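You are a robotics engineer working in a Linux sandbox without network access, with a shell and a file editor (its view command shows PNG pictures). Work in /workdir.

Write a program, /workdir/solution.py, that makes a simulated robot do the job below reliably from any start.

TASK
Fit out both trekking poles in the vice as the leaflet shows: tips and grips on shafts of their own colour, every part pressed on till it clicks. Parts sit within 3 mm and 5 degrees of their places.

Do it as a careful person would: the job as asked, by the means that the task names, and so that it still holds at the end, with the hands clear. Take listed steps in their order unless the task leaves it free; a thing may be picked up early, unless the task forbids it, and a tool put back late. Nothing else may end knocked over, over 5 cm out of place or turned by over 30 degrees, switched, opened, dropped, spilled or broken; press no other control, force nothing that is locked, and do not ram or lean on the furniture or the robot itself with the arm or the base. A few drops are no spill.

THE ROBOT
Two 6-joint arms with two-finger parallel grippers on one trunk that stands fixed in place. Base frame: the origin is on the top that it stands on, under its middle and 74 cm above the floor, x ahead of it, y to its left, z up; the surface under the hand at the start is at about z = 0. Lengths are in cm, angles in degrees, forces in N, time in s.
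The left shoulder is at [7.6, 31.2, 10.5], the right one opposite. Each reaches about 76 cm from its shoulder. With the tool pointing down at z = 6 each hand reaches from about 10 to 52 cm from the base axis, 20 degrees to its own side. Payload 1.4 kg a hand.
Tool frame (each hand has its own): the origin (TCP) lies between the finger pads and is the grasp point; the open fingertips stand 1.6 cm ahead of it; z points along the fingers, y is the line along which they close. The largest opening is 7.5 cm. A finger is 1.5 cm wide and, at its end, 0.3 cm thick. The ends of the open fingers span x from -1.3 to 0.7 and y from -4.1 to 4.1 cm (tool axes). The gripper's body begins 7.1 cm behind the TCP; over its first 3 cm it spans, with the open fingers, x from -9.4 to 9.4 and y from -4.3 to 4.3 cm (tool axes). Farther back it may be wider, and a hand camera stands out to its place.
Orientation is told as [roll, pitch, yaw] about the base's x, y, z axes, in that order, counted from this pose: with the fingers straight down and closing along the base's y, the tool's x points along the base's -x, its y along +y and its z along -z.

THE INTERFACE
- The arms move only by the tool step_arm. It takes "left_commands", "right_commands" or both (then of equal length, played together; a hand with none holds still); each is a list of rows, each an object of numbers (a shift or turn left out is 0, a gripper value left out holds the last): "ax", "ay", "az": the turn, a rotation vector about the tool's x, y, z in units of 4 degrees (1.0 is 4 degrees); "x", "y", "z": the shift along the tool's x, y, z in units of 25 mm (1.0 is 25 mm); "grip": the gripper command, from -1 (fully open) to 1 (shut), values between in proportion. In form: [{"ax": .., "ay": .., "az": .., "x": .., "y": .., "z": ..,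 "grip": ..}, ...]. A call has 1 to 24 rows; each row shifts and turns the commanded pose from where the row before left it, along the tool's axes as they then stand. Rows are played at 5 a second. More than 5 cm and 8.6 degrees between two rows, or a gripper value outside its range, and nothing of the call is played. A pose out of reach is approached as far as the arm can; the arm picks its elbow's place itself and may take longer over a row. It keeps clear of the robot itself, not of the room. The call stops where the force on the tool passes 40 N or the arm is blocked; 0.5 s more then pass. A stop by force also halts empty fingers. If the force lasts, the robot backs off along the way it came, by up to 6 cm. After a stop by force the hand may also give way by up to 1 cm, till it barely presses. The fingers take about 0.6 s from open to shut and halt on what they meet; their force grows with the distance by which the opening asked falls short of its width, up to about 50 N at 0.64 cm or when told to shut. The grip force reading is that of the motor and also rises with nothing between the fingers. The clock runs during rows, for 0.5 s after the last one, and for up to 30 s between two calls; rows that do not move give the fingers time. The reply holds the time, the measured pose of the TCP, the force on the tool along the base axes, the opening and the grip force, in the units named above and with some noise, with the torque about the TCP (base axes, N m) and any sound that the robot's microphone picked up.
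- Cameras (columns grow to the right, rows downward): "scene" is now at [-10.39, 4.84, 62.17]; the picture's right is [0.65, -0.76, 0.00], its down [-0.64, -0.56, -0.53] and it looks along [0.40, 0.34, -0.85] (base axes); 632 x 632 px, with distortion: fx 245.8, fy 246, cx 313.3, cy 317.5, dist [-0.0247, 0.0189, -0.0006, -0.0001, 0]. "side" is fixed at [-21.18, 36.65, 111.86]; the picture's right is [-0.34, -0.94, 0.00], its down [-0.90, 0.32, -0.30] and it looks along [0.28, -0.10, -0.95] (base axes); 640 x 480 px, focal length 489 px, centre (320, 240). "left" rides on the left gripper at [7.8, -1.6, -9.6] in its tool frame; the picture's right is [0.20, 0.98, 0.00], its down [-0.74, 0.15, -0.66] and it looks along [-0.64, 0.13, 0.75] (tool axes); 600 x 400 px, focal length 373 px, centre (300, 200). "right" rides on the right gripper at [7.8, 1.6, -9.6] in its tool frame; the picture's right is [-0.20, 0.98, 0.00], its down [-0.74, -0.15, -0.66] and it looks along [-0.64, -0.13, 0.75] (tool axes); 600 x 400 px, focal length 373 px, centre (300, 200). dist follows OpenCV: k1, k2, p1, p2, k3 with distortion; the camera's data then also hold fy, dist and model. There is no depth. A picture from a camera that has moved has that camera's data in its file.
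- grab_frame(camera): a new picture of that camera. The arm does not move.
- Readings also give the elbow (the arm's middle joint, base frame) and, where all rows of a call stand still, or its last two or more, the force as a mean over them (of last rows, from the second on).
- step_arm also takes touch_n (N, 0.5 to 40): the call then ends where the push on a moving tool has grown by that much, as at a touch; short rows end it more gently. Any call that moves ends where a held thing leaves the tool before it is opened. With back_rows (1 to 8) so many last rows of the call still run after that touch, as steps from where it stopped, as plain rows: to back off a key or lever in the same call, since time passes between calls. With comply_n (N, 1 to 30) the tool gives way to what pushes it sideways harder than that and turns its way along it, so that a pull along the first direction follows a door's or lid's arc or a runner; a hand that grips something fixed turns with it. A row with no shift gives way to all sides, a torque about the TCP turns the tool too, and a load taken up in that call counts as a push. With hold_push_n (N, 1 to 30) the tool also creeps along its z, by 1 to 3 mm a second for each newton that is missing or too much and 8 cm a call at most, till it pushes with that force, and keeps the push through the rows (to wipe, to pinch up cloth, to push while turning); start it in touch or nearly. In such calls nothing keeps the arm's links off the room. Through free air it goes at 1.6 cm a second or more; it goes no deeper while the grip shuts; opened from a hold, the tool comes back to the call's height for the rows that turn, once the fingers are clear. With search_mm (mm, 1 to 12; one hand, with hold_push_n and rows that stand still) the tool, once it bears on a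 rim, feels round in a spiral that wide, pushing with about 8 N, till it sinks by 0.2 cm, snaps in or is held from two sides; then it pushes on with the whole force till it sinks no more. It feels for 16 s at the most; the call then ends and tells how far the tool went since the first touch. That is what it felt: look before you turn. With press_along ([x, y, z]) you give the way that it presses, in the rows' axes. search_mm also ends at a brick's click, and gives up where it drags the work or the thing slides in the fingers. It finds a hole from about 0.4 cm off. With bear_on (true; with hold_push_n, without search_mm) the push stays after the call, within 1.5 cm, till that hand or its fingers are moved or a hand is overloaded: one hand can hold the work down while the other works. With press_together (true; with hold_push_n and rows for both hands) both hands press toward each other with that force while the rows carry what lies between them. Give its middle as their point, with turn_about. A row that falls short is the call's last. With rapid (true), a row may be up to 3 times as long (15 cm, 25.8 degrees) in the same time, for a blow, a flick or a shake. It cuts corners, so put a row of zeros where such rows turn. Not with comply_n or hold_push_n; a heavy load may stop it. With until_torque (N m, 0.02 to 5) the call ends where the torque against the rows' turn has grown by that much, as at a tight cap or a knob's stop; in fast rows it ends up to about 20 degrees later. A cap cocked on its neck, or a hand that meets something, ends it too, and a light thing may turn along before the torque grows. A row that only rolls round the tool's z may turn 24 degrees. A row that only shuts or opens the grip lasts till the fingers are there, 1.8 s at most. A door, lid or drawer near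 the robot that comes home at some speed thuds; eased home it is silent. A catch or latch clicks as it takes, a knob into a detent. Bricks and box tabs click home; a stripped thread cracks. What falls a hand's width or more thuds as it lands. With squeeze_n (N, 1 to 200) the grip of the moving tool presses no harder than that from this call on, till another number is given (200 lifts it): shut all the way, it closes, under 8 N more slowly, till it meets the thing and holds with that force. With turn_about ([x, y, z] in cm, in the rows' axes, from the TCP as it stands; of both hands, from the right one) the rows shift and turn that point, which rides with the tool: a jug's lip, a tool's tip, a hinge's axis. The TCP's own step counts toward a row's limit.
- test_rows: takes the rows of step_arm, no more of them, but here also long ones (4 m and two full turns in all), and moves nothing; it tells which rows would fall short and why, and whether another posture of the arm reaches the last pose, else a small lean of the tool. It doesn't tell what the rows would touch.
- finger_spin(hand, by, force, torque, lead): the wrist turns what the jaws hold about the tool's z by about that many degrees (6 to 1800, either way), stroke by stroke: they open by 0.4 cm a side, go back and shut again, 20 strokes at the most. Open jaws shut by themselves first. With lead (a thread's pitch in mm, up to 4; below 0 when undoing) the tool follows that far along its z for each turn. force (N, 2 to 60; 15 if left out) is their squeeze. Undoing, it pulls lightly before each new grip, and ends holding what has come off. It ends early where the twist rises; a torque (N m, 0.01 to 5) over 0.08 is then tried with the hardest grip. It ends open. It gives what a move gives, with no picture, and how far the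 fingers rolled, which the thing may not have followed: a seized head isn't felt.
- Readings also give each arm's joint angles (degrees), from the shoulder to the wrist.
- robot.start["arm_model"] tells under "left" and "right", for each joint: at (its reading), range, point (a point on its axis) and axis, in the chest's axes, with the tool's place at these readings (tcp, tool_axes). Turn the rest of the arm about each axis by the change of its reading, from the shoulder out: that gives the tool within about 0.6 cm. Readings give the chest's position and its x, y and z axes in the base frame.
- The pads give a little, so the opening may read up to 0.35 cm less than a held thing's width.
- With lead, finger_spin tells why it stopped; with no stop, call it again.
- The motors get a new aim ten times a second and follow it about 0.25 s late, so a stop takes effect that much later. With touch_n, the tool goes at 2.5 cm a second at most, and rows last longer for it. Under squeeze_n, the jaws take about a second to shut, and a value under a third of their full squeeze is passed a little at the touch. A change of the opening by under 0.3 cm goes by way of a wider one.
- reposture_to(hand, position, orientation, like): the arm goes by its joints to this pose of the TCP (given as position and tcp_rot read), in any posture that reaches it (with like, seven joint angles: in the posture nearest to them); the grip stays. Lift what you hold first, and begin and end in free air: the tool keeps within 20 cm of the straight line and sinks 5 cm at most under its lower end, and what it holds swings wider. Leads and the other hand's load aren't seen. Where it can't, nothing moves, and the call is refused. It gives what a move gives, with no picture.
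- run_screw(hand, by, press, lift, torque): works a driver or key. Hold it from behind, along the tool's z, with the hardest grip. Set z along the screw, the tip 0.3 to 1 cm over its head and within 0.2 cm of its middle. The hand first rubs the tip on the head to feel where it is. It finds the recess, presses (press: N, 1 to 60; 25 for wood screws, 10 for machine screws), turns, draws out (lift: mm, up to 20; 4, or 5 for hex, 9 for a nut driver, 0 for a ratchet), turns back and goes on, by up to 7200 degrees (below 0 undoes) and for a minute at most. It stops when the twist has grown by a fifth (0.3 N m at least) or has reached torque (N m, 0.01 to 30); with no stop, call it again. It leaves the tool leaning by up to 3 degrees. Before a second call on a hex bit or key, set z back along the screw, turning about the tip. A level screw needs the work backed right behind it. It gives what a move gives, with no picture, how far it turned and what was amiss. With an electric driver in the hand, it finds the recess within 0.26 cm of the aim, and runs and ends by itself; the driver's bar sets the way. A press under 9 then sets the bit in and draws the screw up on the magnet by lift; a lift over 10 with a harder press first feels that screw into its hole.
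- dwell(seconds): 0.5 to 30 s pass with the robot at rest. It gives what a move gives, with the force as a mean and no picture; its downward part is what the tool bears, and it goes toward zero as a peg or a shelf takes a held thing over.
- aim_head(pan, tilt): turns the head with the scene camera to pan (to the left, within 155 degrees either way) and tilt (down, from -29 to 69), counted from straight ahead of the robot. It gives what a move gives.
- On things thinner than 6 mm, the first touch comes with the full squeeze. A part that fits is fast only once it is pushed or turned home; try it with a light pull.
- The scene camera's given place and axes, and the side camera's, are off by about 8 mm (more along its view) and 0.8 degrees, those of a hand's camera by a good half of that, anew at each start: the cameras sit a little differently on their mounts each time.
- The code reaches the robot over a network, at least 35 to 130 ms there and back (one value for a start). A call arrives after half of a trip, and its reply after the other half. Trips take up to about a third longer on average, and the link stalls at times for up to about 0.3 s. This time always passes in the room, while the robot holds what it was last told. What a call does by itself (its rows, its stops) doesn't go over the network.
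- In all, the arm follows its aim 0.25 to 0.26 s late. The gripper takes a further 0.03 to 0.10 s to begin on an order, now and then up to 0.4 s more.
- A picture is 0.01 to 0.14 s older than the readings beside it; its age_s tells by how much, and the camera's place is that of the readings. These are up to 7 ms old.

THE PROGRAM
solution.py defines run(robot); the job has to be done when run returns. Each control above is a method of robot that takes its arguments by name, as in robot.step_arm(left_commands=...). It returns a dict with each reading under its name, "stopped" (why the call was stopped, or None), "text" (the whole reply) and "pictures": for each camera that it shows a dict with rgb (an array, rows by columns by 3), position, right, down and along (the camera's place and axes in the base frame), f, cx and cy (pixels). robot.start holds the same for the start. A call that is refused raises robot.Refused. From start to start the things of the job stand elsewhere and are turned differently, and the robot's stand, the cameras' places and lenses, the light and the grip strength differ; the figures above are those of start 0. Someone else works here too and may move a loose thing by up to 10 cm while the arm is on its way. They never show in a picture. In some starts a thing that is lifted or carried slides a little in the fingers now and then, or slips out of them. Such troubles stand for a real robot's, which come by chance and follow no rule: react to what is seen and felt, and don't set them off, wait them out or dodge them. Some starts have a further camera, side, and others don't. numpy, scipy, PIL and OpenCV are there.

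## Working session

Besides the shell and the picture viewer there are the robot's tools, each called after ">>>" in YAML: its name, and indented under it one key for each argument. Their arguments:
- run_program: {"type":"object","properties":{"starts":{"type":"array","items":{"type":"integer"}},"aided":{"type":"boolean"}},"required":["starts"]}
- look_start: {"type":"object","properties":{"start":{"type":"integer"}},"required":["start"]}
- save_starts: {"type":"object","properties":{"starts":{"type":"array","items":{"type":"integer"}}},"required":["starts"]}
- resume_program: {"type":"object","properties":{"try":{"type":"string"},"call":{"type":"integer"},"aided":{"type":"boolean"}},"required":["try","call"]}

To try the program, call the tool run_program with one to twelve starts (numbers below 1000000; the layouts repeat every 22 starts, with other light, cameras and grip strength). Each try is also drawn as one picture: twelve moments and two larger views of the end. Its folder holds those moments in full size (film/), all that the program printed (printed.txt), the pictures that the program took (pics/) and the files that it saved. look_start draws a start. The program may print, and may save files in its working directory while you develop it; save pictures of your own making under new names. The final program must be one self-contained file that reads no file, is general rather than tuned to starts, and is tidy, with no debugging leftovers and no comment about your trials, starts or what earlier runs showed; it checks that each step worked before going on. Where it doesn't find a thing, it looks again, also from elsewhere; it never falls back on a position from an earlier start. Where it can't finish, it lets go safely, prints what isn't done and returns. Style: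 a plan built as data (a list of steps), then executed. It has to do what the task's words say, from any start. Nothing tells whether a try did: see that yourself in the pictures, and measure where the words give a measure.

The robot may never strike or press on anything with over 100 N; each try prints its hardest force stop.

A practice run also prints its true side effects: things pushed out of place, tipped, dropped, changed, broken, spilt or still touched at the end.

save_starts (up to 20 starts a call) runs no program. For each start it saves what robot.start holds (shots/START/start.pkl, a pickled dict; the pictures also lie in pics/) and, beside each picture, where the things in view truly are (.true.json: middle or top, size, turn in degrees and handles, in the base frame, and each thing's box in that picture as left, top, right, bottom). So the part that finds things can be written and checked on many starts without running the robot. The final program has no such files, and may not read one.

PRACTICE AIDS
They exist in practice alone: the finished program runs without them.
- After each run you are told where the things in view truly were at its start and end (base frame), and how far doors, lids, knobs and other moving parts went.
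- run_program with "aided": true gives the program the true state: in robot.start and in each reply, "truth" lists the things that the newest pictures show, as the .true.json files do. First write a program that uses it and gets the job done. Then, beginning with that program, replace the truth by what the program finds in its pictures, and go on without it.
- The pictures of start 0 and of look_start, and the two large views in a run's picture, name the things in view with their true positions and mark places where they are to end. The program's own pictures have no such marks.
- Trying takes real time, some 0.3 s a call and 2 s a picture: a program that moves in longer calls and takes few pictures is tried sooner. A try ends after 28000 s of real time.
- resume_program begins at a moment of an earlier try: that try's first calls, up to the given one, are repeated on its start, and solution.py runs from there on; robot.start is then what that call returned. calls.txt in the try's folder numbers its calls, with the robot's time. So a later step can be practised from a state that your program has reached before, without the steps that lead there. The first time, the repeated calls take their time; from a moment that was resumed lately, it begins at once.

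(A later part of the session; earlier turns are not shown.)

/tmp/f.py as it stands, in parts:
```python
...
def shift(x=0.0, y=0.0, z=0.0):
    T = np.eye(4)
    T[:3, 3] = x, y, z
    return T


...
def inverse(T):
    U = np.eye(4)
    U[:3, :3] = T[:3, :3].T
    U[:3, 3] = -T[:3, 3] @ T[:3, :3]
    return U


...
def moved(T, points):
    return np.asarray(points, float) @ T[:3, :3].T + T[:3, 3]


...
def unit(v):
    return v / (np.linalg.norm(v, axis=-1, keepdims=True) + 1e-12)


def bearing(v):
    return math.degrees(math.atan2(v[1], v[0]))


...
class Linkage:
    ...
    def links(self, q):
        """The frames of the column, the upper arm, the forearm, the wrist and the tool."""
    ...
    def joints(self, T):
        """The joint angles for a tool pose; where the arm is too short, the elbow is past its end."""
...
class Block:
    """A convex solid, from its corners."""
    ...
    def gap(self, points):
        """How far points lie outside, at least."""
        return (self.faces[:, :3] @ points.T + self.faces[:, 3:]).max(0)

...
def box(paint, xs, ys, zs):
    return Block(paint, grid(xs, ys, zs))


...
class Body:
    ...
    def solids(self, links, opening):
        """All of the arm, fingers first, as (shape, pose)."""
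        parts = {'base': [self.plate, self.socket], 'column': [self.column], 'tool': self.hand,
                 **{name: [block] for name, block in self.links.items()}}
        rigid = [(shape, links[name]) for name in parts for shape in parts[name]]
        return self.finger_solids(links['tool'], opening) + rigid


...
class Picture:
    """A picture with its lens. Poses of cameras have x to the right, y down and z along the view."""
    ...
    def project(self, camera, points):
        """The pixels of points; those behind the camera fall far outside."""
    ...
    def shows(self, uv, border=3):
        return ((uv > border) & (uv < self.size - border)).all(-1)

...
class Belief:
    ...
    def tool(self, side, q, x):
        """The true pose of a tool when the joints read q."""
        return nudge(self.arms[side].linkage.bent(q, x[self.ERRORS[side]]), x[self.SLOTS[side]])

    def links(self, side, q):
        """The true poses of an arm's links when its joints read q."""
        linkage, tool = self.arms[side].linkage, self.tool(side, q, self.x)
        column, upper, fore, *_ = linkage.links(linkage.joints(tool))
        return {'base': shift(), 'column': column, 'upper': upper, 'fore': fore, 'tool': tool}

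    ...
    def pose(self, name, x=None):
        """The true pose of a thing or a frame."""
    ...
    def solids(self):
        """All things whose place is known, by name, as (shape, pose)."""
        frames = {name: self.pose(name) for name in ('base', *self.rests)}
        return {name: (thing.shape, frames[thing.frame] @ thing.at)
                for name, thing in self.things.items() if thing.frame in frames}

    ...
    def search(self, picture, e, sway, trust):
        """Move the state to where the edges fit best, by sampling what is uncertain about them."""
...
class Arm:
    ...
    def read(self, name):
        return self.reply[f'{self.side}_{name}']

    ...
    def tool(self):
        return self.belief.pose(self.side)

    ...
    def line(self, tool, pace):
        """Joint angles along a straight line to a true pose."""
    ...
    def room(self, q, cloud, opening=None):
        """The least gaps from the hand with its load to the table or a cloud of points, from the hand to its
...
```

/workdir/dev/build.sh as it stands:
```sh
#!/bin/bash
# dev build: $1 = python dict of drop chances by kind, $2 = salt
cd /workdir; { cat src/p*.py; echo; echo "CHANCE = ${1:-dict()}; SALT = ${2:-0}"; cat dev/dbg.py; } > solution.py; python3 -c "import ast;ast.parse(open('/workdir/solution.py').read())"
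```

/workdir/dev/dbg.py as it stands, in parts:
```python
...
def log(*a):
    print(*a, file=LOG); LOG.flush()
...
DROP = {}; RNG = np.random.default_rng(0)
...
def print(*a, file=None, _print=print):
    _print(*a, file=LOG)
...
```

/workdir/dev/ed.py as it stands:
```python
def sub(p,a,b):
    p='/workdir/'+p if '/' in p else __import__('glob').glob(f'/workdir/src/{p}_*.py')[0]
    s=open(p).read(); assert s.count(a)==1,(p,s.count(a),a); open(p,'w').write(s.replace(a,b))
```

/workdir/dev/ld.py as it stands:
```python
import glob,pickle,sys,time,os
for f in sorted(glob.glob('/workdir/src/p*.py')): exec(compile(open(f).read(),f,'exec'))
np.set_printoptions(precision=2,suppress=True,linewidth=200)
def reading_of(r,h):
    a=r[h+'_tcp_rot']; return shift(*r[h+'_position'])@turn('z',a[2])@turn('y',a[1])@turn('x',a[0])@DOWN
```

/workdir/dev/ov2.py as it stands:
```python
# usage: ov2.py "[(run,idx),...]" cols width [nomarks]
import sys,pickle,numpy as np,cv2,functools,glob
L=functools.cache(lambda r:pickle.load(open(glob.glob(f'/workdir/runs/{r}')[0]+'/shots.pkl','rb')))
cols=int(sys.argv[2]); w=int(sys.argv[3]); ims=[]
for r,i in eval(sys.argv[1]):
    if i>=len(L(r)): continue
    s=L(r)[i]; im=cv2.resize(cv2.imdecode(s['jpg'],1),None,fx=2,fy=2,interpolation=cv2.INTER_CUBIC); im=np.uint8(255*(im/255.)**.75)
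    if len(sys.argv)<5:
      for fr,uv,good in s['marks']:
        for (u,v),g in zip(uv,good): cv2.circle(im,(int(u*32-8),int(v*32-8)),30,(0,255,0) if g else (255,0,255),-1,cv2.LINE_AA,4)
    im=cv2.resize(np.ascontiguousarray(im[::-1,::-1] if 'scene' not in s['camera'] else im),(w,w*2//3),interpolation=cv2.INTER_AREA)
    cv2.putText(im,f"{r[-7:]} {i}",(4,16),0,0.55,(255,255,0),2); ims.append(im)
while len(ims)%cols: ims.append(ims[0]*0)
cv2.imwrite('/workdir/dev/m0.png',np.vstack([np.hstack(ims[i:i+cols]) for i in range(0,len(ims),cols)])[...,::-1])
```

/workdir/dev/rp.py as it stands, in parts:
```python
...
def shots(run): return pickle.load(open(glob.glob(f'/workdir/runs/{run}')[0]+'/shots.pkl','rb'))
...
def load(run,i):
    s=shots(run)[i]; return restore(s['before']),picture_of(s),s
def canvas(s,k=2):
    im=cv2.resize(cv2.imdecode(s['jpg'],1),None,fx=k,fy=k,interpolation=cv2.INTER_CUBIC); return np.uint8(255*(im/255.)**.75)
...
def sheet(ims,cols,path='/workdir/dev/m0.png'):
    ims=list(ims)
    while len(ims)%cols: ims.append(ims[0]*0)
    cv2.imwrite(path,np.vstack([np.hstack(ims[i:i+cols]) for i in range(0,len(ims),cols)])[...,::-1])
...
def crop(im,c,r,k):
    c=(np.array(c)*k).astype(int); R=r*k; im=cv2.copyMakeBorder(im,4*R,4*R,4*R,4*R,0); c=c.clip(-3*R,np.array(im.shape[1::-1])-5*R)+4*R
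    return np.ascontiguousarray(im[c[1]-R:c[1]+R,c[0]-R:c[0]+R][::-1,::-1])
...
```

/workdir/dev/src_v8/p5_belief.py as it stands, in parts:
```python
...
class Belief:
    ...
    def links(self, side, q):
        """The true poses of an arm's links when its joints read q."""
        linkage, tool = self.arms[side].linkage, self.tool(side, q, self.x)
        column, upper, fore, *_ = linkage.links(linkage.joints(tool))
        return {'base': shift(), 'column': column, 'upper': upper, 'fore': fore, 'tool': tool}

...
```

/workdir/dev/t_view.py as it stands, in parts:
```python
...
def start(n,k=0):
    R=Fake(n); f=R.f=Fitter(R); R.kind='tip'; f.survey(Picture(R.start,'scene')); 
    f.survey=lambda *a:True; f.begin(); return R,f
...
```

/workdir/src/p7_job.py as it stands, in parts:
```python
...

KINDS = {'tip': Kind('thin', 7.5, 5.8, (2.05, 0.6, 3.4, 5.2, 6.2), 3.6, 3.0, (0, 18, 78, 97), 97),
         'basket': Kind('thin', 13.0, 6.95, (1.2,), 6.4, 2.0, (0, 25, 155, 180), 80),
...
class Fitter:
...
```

```bash
cd /workdir; sed -n '/BELIEF red tip/,$p' runs/029_start76/log.txt | grep -v -E "refused|pic1[3-9] part|shading" | cut -c1-200 | head -36; sed -n 364,368p runs/029_start76/log.txt | cut -c1-200
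```

```text
    BELIEF red tip [10.78 34.5   0.85] foot 1.25 tilt 96.4 TRUE ([10.7, 35.2, 0.8], 96, [-1.0, 2.6])
shove red tip
TROUBLE in take no hand could get at it
TROUBLE in take no hand could get at it
red tip: no hand could get at it
recover red tip
  #70 t=131 L 19 rows   [15.22 37.23 14.29] F [-1.5 -0.2 -1. ] w 7.42 0.0 
route [14.29 22.  ]
take red tip
confirm red tip
route [14.29 22.  ]
route [14.29 11.76]
route [14.29 11.76]
  #72 t=136 L 7 rows   [15.26 37.27 11.78] F [ 0.7 -0.5  1.3] w 7.42 0.0 
    BELIEF red tip [10.78 34.52  0.83] foot 1.23 tilt 96.4 TRUE ([10.7, 35.2, 0.8], 96, [-1.0, 2.6])
shove red tip
TROUBLE in take no hand could get at it
TROUBLE in take no hand could get at it
red tip: no hand could get at it
recover red tip
  #74 t=163 L 19 rows   [15.35 37.37 14.24] F [-0.5  1.4  0.2] w 7.42 0.1 
route [14.24 22.  ]
take red tip
confirm red tip
route [14.24 22.  ]
route [14.24 11.74]
route [14.24 11.74]
  #76 t=169 L 7 rows   [15.28 37.28 11.79] F [ 0.7 -0.3  1.7] w 7.42 0.1 
    BELIEF red tip [10.78 34.54  0.8 ] foot 1.21 tilt 96.4 TRUE ([10.7, 35.2, 0.8], 96, [-1.0, 2.6])
shove red tip
TROUBLE in take no hand could get at it
TROUBLE in take no hand could get at it
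red tip: no hand could get at it
recover red tip
  #78 t=198 L 19 rows   [15.39 37.31 14.23] F [ 0.2 -0.3  0. ] w 7.42 0.1 
route [14.23 22.  ]
MOVED leaflet [ 37.2  33.8 -83. ] [ 37.9  33.9 -84. ] call 121
  #121 t=544 L 11 rows   [14.29 37.47  8.16] F [-0.7 -0.7  4.1] w 7.42 0.0 
    pic30 part  [ 0.09 -0.06 -0.01  0.41 -0.26  0.65] ok 0.94 n=85 
    pic30 shading 0.59
    pic30 part  [-0. -0.  0. -0.  0. -0.] FAILED 0.07 n=83 
```

```bash
cd /workdir; sed -n '/^choose red tip/,/^confirm/p' runs/029_start76/log.txt | grep -v -E "refused|shading|FAILED" | cut -c1-210 | head -44; python3 dev/ov2.py "[('029_start76',i) for i in (9,10,11,17,30)]+[('029_start72',40)]" 3 400 x
```

```text
choose red tip left lean -0 hold 2.9 twist 63 roll 0
measure vice 17
route [21.89 22.  ]
route [21.89 17.33]
route [21.89 17.33]
  #11 t=26 L 14 rows   [23.05 28.81 19.72] F [0.6 0.6 1.1] w 7.53 0.0 
  #12 t=29 L 14 rows   [12.87 16.44 17.34] F [-0.1  0.4  1.4] w 7.53 0.0 
    pic0 vice  [-0.21 -2.55  0.44 -3.63 -4.66 -2.37] ok 0.95 n=132 
    pic0 leaflet [-0.07  0.56  0.03  0.2  -0.14 -2.01] ok 0.98 n=47 
  #14 t=31 L 1 rows  grip 0.20 [12.89 16.41 17.3 ] F [0.4 0.7 0.3] w 3.0 0.1 
    pic1 left  [ 0.41  0.12  0.17 -0.2  -0.05 -0.03] ok 0.93 n=100 
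  #16 t=33 L 1 rows  grip -1.00 [12.9  16.41 17.33] F [-0.1 -0.3  0. ] w 7.49 0.1 
    pic2 left  [ 0.42  0.11  0.14 -0.23 -0.04 -0.06] ok 0.92 n=93 
measure vice 13
route [17.33 22.  ]
route [17.33 12.82]
route [17.33 12.82]
  #19 t=36 L 8 rows   [13.88 23.56 12.86] F [ 0.9 -0.2  0.5] w 7.49 0.0 
    pic3 vice  [ 0.19  0.06 -0.22  0.33 -0.65 -0.79] ok 0.95 n=276 
    pic3 leaflet [ 0.05  0.03  0.    0.01 -0.01 -0.01] ok 0.96 n=51 
  #21 t=37 L 1 rows  grip 0.20 [13.8  23.48 12.85] F [0.8 0.3 0.1] w 3.0 0.1 
    pic4 left  [ 0.41  0.1   0.14 -0.24  0.   -0.09] ok 0.98 n=103 
  #23 t=39 L 1 rows  grip -1.00 [13.8  23.56 12.8 ] F [-0.3  0.5 -0.3] w 7.45 0.0 
    pic5 left  [ 0.41  0.1   0.15 -0.26  0.01 -0.09] ok 0.91 n=99 
measure red 17
route [12.81 22.  ]
route [12.81 16.92]
route [12.81 16.92]
  #26 t=44 L 16 rows   [16.85 34.4  14.8 ] F [-0.4 -1.1 -2. ] w 7.45 0.0 
  #27 t=48 L 16 rows   [ 7.49 42.97 17.02] F [-0.2 -0.8 -0.7] w 7.45 0.1 
    pic6 red   [ 0.21 -0.15 -0.27 -1.04  0.39 -3.63] ok 0.98 n=418 
route [17.02 13.    7.63]
route [17.02 16.   12.27]
choose red tip left lean -5 hold 3.0 twist 42 roll 0
  #40 t=59 L 1 rows  grip 0.04 [ 7.49 42.99 17.04] F [ 0.9 -0.7 -0.2] w 3.58 0.0 
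route [17.04  7.63]
  #41 t=63 L 12 rows   [ 7.23 44.82  7.59] F [-0.7  0.2  0.9] w 3.58 0.0 
    pic7 red   [-0.02  0.    0.01 -0.21  0.09 -0.03] ok 0.97 n=519 
  #43 t=66 L 3 rows {'touch_n': 15}  [ 7.17 44.93  5.69] F [ 1.  -0.6 -0.1] w 3.58 0.0 
    pic8 red   [ 0.01  0.    0.01  0.    0.01 -0.03] ok 0.95 n=517 
  #45 t=67 L 2 rows {'touch_n': 15}  [ 7.1  44.89  4.55] F [ 1.5 -0.2  0.6] w 3.58 0.1 
    pic9 red   [0.01 0.02 0.01 0.   0.01 0.05] ok 0.94 n=508 
  #47 t=69 L 1 rows  grip 1.00 [ 7.11 44.86  4.55] F [ 0.4 -0.4 -0.3] w 2.17 56.1 
  #48 t=71 L 7 rows   [ 7.2  44.75  7.4 ] F [-0.1  0.3 -0.4] w 0.0 43.0 
```

View /workdir/dev/m0.png

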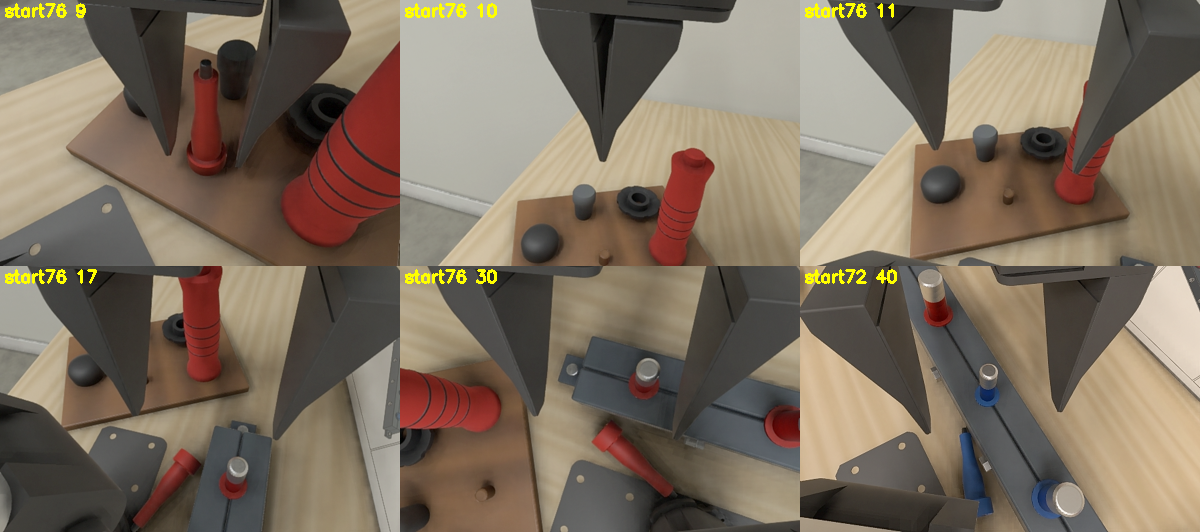

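```bash
cd /workdir; cat > dev/t_w.py <<'EOF'
import glob,re,collections,numpy as np
R=collections.defaultdict(list)
for f in sorted(glob.glob('/workdir/runs/0[12]*/log.txt')):
    L=open(f).read().split('\n'); part=None
    for i,l in enumerate(L):
        m=re.match(r'choose (\w+ (\w+)) \w+ lean (\S+) hold (\S+)',l)
        if m: part=m
        if 'grip 1.00' in l and part and ' w ' in l:
            w=float(re.search(r' w (\S+)',l).group(1)); t0=float(re.search(r't=(\d+)',l).group(1)); slip=None
            for l2 in L[i+1:]:
                if 'INJECTED DROP' in l2 or l2.startswith(('HOME','choose')) or re.search(r'rows  grip',l2): break
                if 't=' in l2: t=float(re.search(r't=(\d+)',l2).group(1))
                if 'slipped' in l2: slip=t-t0; break
            if abs(float(part.group(3)))<46: R[part.group(2)].append((w,slip,f.split('/')[3],part.group(3),part.group(4)))
for k,v in R.items():
    w=np.array([x[0] for x in v]); print(k,len(v),np.percentile(w,[0,2,10,50,90,98,100]).round(2)); print('   slips',[x for x in v if x[1] is not None])
print([x for x in R['tip'] if x[0]>1.7])
EOF
python3 dev/t_w.py
```

```text
tip 186 [0.   0.   1.48 1.52 2.08 2.13 2.17]
   slips [(1.49, 8.0, '018_start25', '-0', '2.9'), (1.55, 12.0, '019_start15', '-0', '2.9'), (2.07, 2.0, '019_start20', '40', '2.6'), (1.53, 18.0, '020_start15', '-0', '2.9'), (1.5, 8.0, '020_start20', '-0', '2.9'), (2.09, 7.0, '023_start46', '-0', '2.9'), (2.08, 6.0, '026_start56', '0', '2.9'), (2.17, 6.0, '028_start67', '0', '3.0'), (2.17, 2.0, '029_start76', '-5', '3.0')]
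basket 151 [0.   0.   4.74 4.79 4.95 4.98 4.99]
   slips []
foot 160 [0.   0.   2.39 2.41 2.44 2.45 2.47]
   slips [(2.42, 5.0, '023_start46', '15', '3.1'), (2.39, 2.0, '026_start56', '15', '3.1')]
grip 132 [0.   2.99 3.   3.02 3.05 3.06 3.07]
   slips []
cap 141 [0.   3.41 3.43 3.47 3.5  3.51 3.52]
   slips [(3.46, 8.0, '019_start15', '35', '1.8'), (3.45, 8.0, '024_start58', '20', '1.9'), (3.46, 2.0, '025_start53', '30', '1.8'), (3.44, 8.0, '028_start67', '20', '1.9')]
[(2.08, None, '017_start36', '5', '2.9'), (2.05, None, '017_start38', '-0', '2.9'), (2.08, None, '018_start25', '35', '2.6'), (2.07, 2.0, '019_start20', '40', '2.6'), (2.07, None, '019_start25', '-0', '2.9'), (2.07, None, '021_start29', '-0', '2.9'), (2.06, None, '021_start42', '-0', '2.9'), (2.07, None, '022_start31', '-0', '2.9'), (2.08, None, '022_start35', '-0', '2.9'), (2.07, None, '022_start39', '-0', '2.9'), (2.09, None, '023_start45', '35', '2.6'), (2.09, 7.0, '023_start46', '-0', '2.9'), (2.15, None, '023_start46', '0', '3.0'), (2.12, None, '023_start58', '5', '2.9'), (2.08, None, '023_start58', '5', '2.9'), (2.07, None, '024_start58', '5', '2.9'), (2.08, None, '025_start47', '0', '2.9'), (2.1, None, '025_start51', '-0', '2.9'), (2.06, None, '026_start54', '30', '2.7'), (2.08, None, '026_start55', '-0', '2.9'), (2.08, 6.0, '026_start56', '0', '2.9'), (2.06, None, '026_start56', '30', '2.7'), (2.09, None, '027_start55', '-0', '2.9'), (2.07, None, '027_start59', '0', '2.9'), (2.06, None, '027_start63', '-0', '2.9'), (2.09, None, '028_start66', '-0', '2.9'), (2.17, 6.0, '028_start67', '0', '3.0'), (2.1, None, '028_start67', '-0', '2.9'), (2.16, None, '029_start70', '0', '2.9'), (2.06, None, '029_start73', '-0', '2.9'), (2.1, None, '029_start75', '0', '2.9'), (2.17, 2.0, '029_start76', '-5', '3.0')]
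```

```bash
cd /workdir; export OMP_NUM_THREADS=1; python3 - <<'EOF'
exec(open('/workdir/dev/rp.py').read())
S=shots('029_start76')
for i in range(10,34):
    B,pic,s=load('029_start76',i); arm=B.arms['left']; L=B.pose('leaflet'); cloud=moved(L,B.things['leaflet stand'].shape.cloud)
    t=[t for t in s['truth'] if 'leaflet' in t['name']]
    if i in (10,16,17,18,28,29,30,31): print(i,L[:2,3],'%.1f'%bearing(L[:3,0]),t and (t[0]['centre'],t[0]['yaw']),'q',arm.q.round(),arm.room(arm.q,cloud)[[0,2]],[round(float(shape.gap(moved(inverse(T),cloud)).min()),1) for shape,T in arm.solids(arm.q) if isinstance(shape,Block)][8:])
EOF
grep -n "^  #1[12][0-9]" runs/029_start76/log.txt | cut -c1-130 | tail -9; python3 dev/ov2.py "[('029_start70',i) for i in (30,31,32,34,36,37)]" 3 400
```

```text
10 [37.85 33.21] 7.2 ([37.2, 33.8, 13.3], -83.0) q [-85. -41. 120.  83.  92.  10.] [ 5.   16.65] [17.7, 19.9, 16.3, 18.4, 16.6, 22.9]
16 [38.04 33.11] 6.8 ([37.2, 33.8, 13.3], -83.0) q [-72. -17. 121.  86.  88.   5.] [ 5.   13.82] [11.1, 13.2, 19.0, 15.9, 13.8, 14.8]
17 [37.96 33.02] 6.8 ([37.2, 33.8, 13.3], -83.0) q [-60. -19. 125.  84.  84.  35.] [ 5.  12.7] [10.1, 12.3, 13.2, 12.9, 12.8, 12.7]
18 [37.91 33.04] 6.9 ([37.2, 33.8, 13.3], -83.0) q [-59. -20. 125.  84.  84.  36.] [ 5.   12.37] [10.4, 12.6, 13.1, 13.1, 12.8, 12.4]
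28 [37.93 33.02] 6.8 ([37.2, 33.8, 13.3], -83.0) q [-60. -20. 126.  83.  84.  37.] [ 5.   12.59] [10.5, 12.6, 12.7, 12.8, 12.7, 12.6]
29 [37.93 33.03] 6.8 ([37.2, 33.8, 13.3], -83.0) q [-60. -19. 125.  83.  84.  36.] [ 5.   12.57] [10.3, 12.5, 12.9, 12.8, 12.8, 12.6]
30 [37.93 33.02] 6.8 ([37.9, 33.9, 13.3], -84.0) q [-26.  10. 123.  85.  97. -12.] [2.17 2.69] [3.8, 4.6, 10.1, 18.1, 13.8, 2.7]
31 [37.94 33.02] 6.9 ([38.0, 33.9, 13.3], -84.0) q [-61. -19. 125.  83.  84.  36.] [ 5.   12.57] [10.4, 12.6, 13.0, 12.9, 12.6, 13.1]
339:  #114 t=496 L 19 rows   [15.28 37.41 14.13] F [0.7 0.4 0.8] w 7.42 0.0 
346:  #116 t=501 L 7 rows   [15.3  37.41 11.64] F [0.1 0.  0.9] w 7.42 0.1 
356:  #118 t=530 L 19 rows   [15.33 37.39 14.11] F [-0.1  1.2 -0.5] w 7.42 0.1 
363:  #120 t=541 L 20 rows   [14.25 37.44 13.06] F [-0.9 -0.5  0.1] w 7.42 0.1 
365:  #121 t=544 L 11 rows   [14.29 37.47  8.16] F [-0.7 -0.7  4.1] w 7.42 0.0 
375:  #123 t=570 L 15 rows   [14.37 37.64  9.99] F [ 0.1 -0.4 -0.3] w 7.42 0.1 
382:  #125 t=575 L 7 rows   [14.35 37.58 12.97] F [ 0.3 -0.7  0.1] w 7.42 0.0 
383:  #126 t=580 L 20 rows   [15.13 37.51 11.62] F [-0.2  0.1 -0.3] w 7.42 0.0 
393:  #128 t=607 L 19 rows   [15.19 37.48 14.1 ] F [-0.2 -0.8 -0.6] w 7.42 0.0 
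```

View /workdir/dev/m0.png

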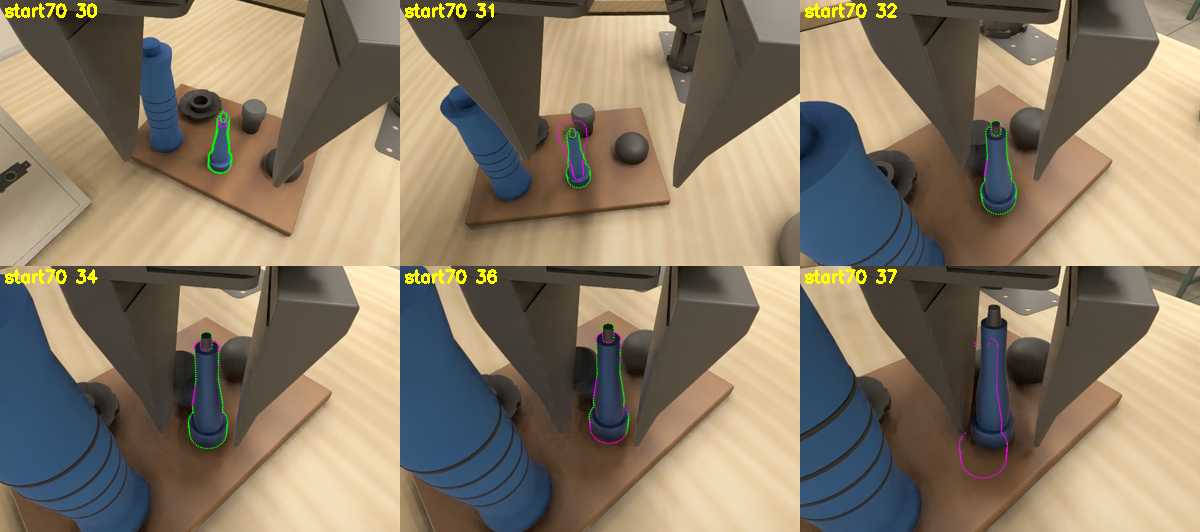

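```bash
cd /workdir; export OMP_NUM_THREADS=1; sed -n '/INJECTED board shift/,/^choose blue tip left lean.*\n/p' runs/029_start70/log.txt | grep -v -E "refused|shading|^route|  #" | cut -c1-150 | head -26; ls shots | head -3; python3 - <<'EOF'
exec(open('/workdir/dev/rp.py').read())
ims=[]
for run,i in (('027_start65',95),('028_start70',19)):
    B,pic,s=load(run,i); im=canvas(s,3); cam=pic.given
    for arm in B.arms.values():
        for shape,T in arm.solids(arm.q):
            if isinstance(shape,Block):
                for a,b,_,_ in shape.ridges:
                    p=pic.project(cam,moved(T,[a,b]))*3
                    if np.abs(p).max()<4000: cv2.line(im,tuple(p[0].astype(int)),tuple(p[1].astype(int)),(0,255,0),1,cv2.LINE_AA)
    for arm in B.arms.values():
        c=pic.project(cam,moved(B.links(arm.side,arm.q)['tool'],(0,0,-18)))
        if pic.shows(c): ims.append(crop(im,c,100,3)[::-1,::-1])
sheet(ims,len(ims))
EOF
```

```text
INJECTED board shift blue [-4.43  2.15]
choose blue tip left lean -0 hold 2.9 twist -70 roll 0
    pic24 blue  [-0.  0.  0.  0.  0.  0.] FAILED 0.02 n=491 
lose blue tip
TROUBLE in take it is not where it should be
TROUBLE in take it is not where it should be
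blue tip: it is not where it should be
recover blue tip
take blue tip
measure blue 17
    pic25 blue  [-0. -0.  0. -0. -0.  0.] FAILED 0.13 n=249 
spot blue False [19.25 -8.99]
overview
spot blue True [ 23.5 -10.5]
    pic26 blue  [ 0.12  0.77  0.04  0.02 -0.15 -2.65] ok 0.97 n=321 
    pic26 leaflet [0. 0. 0. 0. 0. 0.] FAILED 0.00 n=0 
seek blue tip 50
next [18.72 -5.87  0.  ] 0
    pic27 vice  [-0.24  0.02 -0.    0.02 -0.02 -0.17] ok 0.96 n=97 
    pic27 red   [0. 0. 0. 0. 0. 0.] FAILED 0.00 n=0 
    pic27 blue  [ 0.04  0.04 -0.01  0.08 -0.02  0.09] ok 0.96 n=252 
    pic27 leaflet [-0.02 -0.04 -0.   -0.    0.    0.06] ok 0.80 n=35 
    pic28 evidence
patches [array([23.72, -9.85,  1.  ])]
patches [array([23.72, -9.85,  1.  ])]
next [23.72 -9.85  1.  ] 1
0
1
10
```

View /workdir/dev/m0.png

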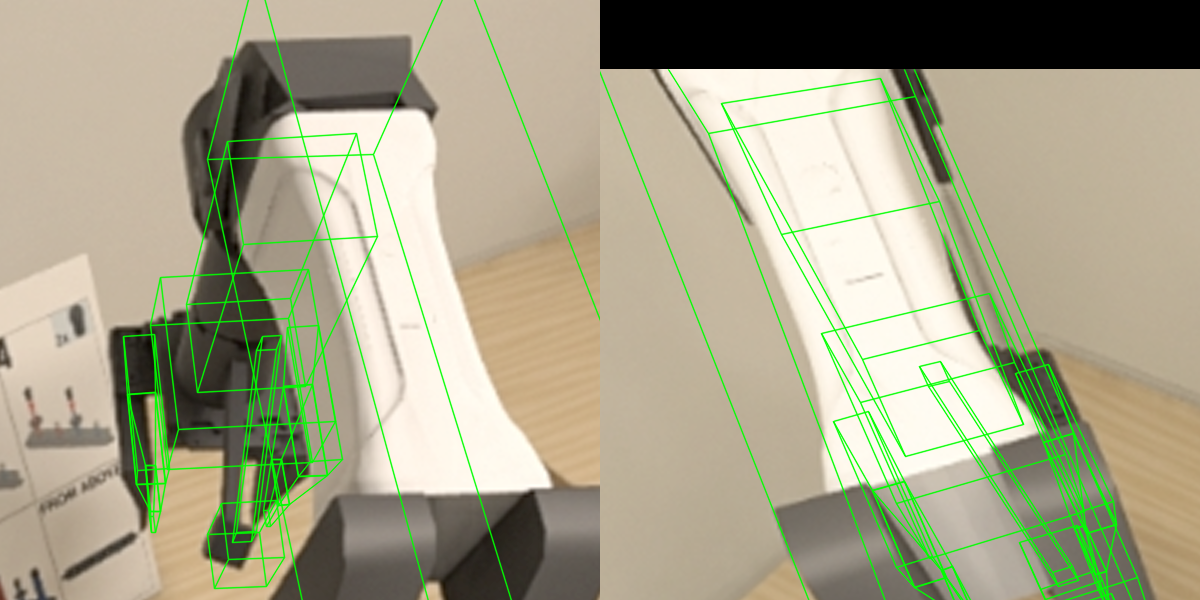

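```bash
cd /workdir; export OMP_NUM_THREADS=1; grep -E "^choose blue tip" runs/029_start70/log.txt; python3 - <<'EOF'
exec(open('/workdir/dev/rp.py').read())
for i in (32,33,34,35):
    B,pic,s=load('029_start70',i); arm=B.arms['left']; out={}
    for n,(shape,T) in B.solids().items():
        if n.startswith('blue') and n.split()[1] in('foot','grip','basket','cap','board'):
            c=moved(T,shape.cloud); g=[round(float(sh.gap(moved(inverse(U),c)).min()),1) for sh,U in arm.solids(arm.q) if isinstance(sh,Block)]; out[n]=(min(g),int(np.argmin(g)))
    print(i,out,B.pose('blue foot')[:2,3],B.pose('blue tip')[:2,3],[t['centre'][:2] for t in s['truth'] if t['name'] in('rubber foot','blue pole tip')])
ims=[]
for n in (0,1,2,3,4,5,6,7):
    st=pickle.load(open(f'/workdir/shots/{n}/start.pkl','rb'))
    if 'side' not in st['pictures']: continue
    class R: start=st
    f=Fitter(R); B=f.belief; pic=Picture(st,'side'); k=5
    im=cv2.resize(st['pictures']['side']['rgb'],None,fx=k,fy=k,interpolation=cv2.INTER_CUBIC)
    for arm in f.arms:
        for shape,T in arm.solids(arm.q):
            if isinstance(shape,Block):
                for a,b,_,_ in shape.ridges:
                    p=pic.project(pic.given,moved(T,[a,b]))*k
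                    if np.abs(p).max()<6000: cv2.line(im,tuple(p[0].astype(int)),tuple(p[1].astype(int)),(0,255,0),1,cv2.LINE_AA)
    for arm in f.arms:
        c=pic.project(pic.given,moved(B.links(arm.side,arm.q)['tool'],(-4,0,-18)))
        if pic.shows(c,30): ims.append(crop(im,c,55,k)[::-1,::-1])
sheet(ims[:2],2)
EOF
```

```text
choose blue tip left lean -0 hold 2.9 twist -84 roll 0
choose blue tip left lean -0 hold 2.9 twist -70 roll 0
choose blue tip left lean 0 hold 2.9 twist -70 roll 0
32 {'blue board': (4.5, 0), 'blue basket': (4.2, 0), 'blue foot': (3.1, 0), 'blue grip': (2.2, 8), 'blue cap': (5.3, 0)} [ 22.   -13.94] [22.18 -7.74] [[7.0, 53.5], [22.2, -8.1], [21.6, -11.2]]
33 {'blue board': (2.5, 0), 'blue basket': (3.7, 0), 'blue foot': (1.6, 0), 'blue grip': (2.4, 0), 'blue cap': (3.9, 0)} [ 21.98 -13.92] [22.24 -7.84] [[7.0, 53.5], [22.2, -8.1], [21.6, -11.2]]
34 {'blue board': (2.0, 0), 'blue basket': (3.5, 0), 'blue foot': (1.8, 0), 'blue grip': (1.8, 0), 'blue cap': (4.0, 0)} [ 21.99 -13.93] [22.25 -7.85] [[7.0, 53.5], [22.2, -8.1], [22.0, -10.9]]
35 {'blue board': (1.8, 3), 'blue basket': (3.3, 0), 'blue foot': (1.7, 0), 'blue grip': (1.8, 0), 'blue cap': (3.9, 0)} [ 21.99 -13.92] [22.23 -7.85] [[7.0, 53.5], [22.2, -8.1], [22.0, -10.9]]
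```

View /workdir/dev/m0.png

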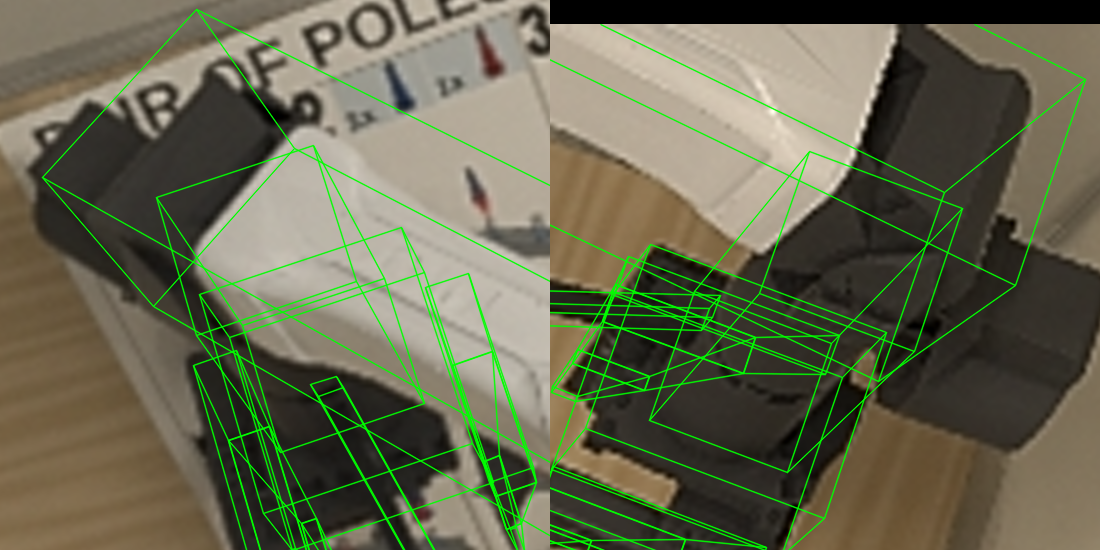

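```bash
cd /workdir; export OMP_NUM_THREADS=1; cat > dev/t_wr.py <<'EOF'
exec(open('/workdir/dev/rp.py').read())
box_=box('robot',*eval(sys.argv[1])); ims=[]
for n in range(22):
    st=pickle.load(open(f'/workdir/shots/{n}/start.pkl','rb'))
    class R: start=st
    f=Fitter(R); B=f.belief
    for cam in ('side','scene'):
      if cam not in st['pictures']: continue
      pic=Picture(st,cam)
      for arm in f.arms:
        T=arm.linkage.links(arm.linkage.joints(B.pose(arm.side)))[3]; m=moved(T,box_.middle); c=pic.project(pic.given,m); ray=unit(m-pic.given[:3,3])
        if pic.shows(c,25):
            d=np.linalg.norm(m-pic.given[:3,3]); r=int(11*pic.focal[0]/d); k=4
            im=cv2.resize(st['pictures'][cam]['rgb'],None,fx=k,fy=k,interpolation=cv2.INTER_CUBIC); im=np.uint8(255*(im/255.)**.6)
            for a,b,_,_ in box_.ridges:
                p=pic.project(pic.given,moved(T,[a,b]))*k; cv2.line(im,tuple(p[0].astype(int)),tuple(p[1].astype(int)),(0,255,0),1,cv2.LINE_AA)
            ims.append((abs(ray@T[:3,0]),cam,cv2.resize(crop(im,c,r,k)[::-1,::-1],(300,300),interpolation=cv2.INTER_AREA)))
ims.sort(key=lambda t:t[0]); print([(round(a,2),c) for a,c,_ in ims])
sheet([i[2] for i in ims if i[1]=='side'][:4]+[i[2] for i in ims if i[1]=='scene'][:4],4)
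EOF
python3 dev/t_wr.py "(3,9.5),(-3,3),(-10.4,-4.4)" | cut -c1-200
```

```text
[(np.float64(0.14), 'side'), (np.float64(0.18), 'side'), (np.float64(0.28), 'side'), (np.float64(0.39), 'side'), (np.float64(0.44), 'side'), (np.float64(0.44), 'side'), (np.float64(0.45), 'side'), (np
```

View /workdir/dev/m0.png

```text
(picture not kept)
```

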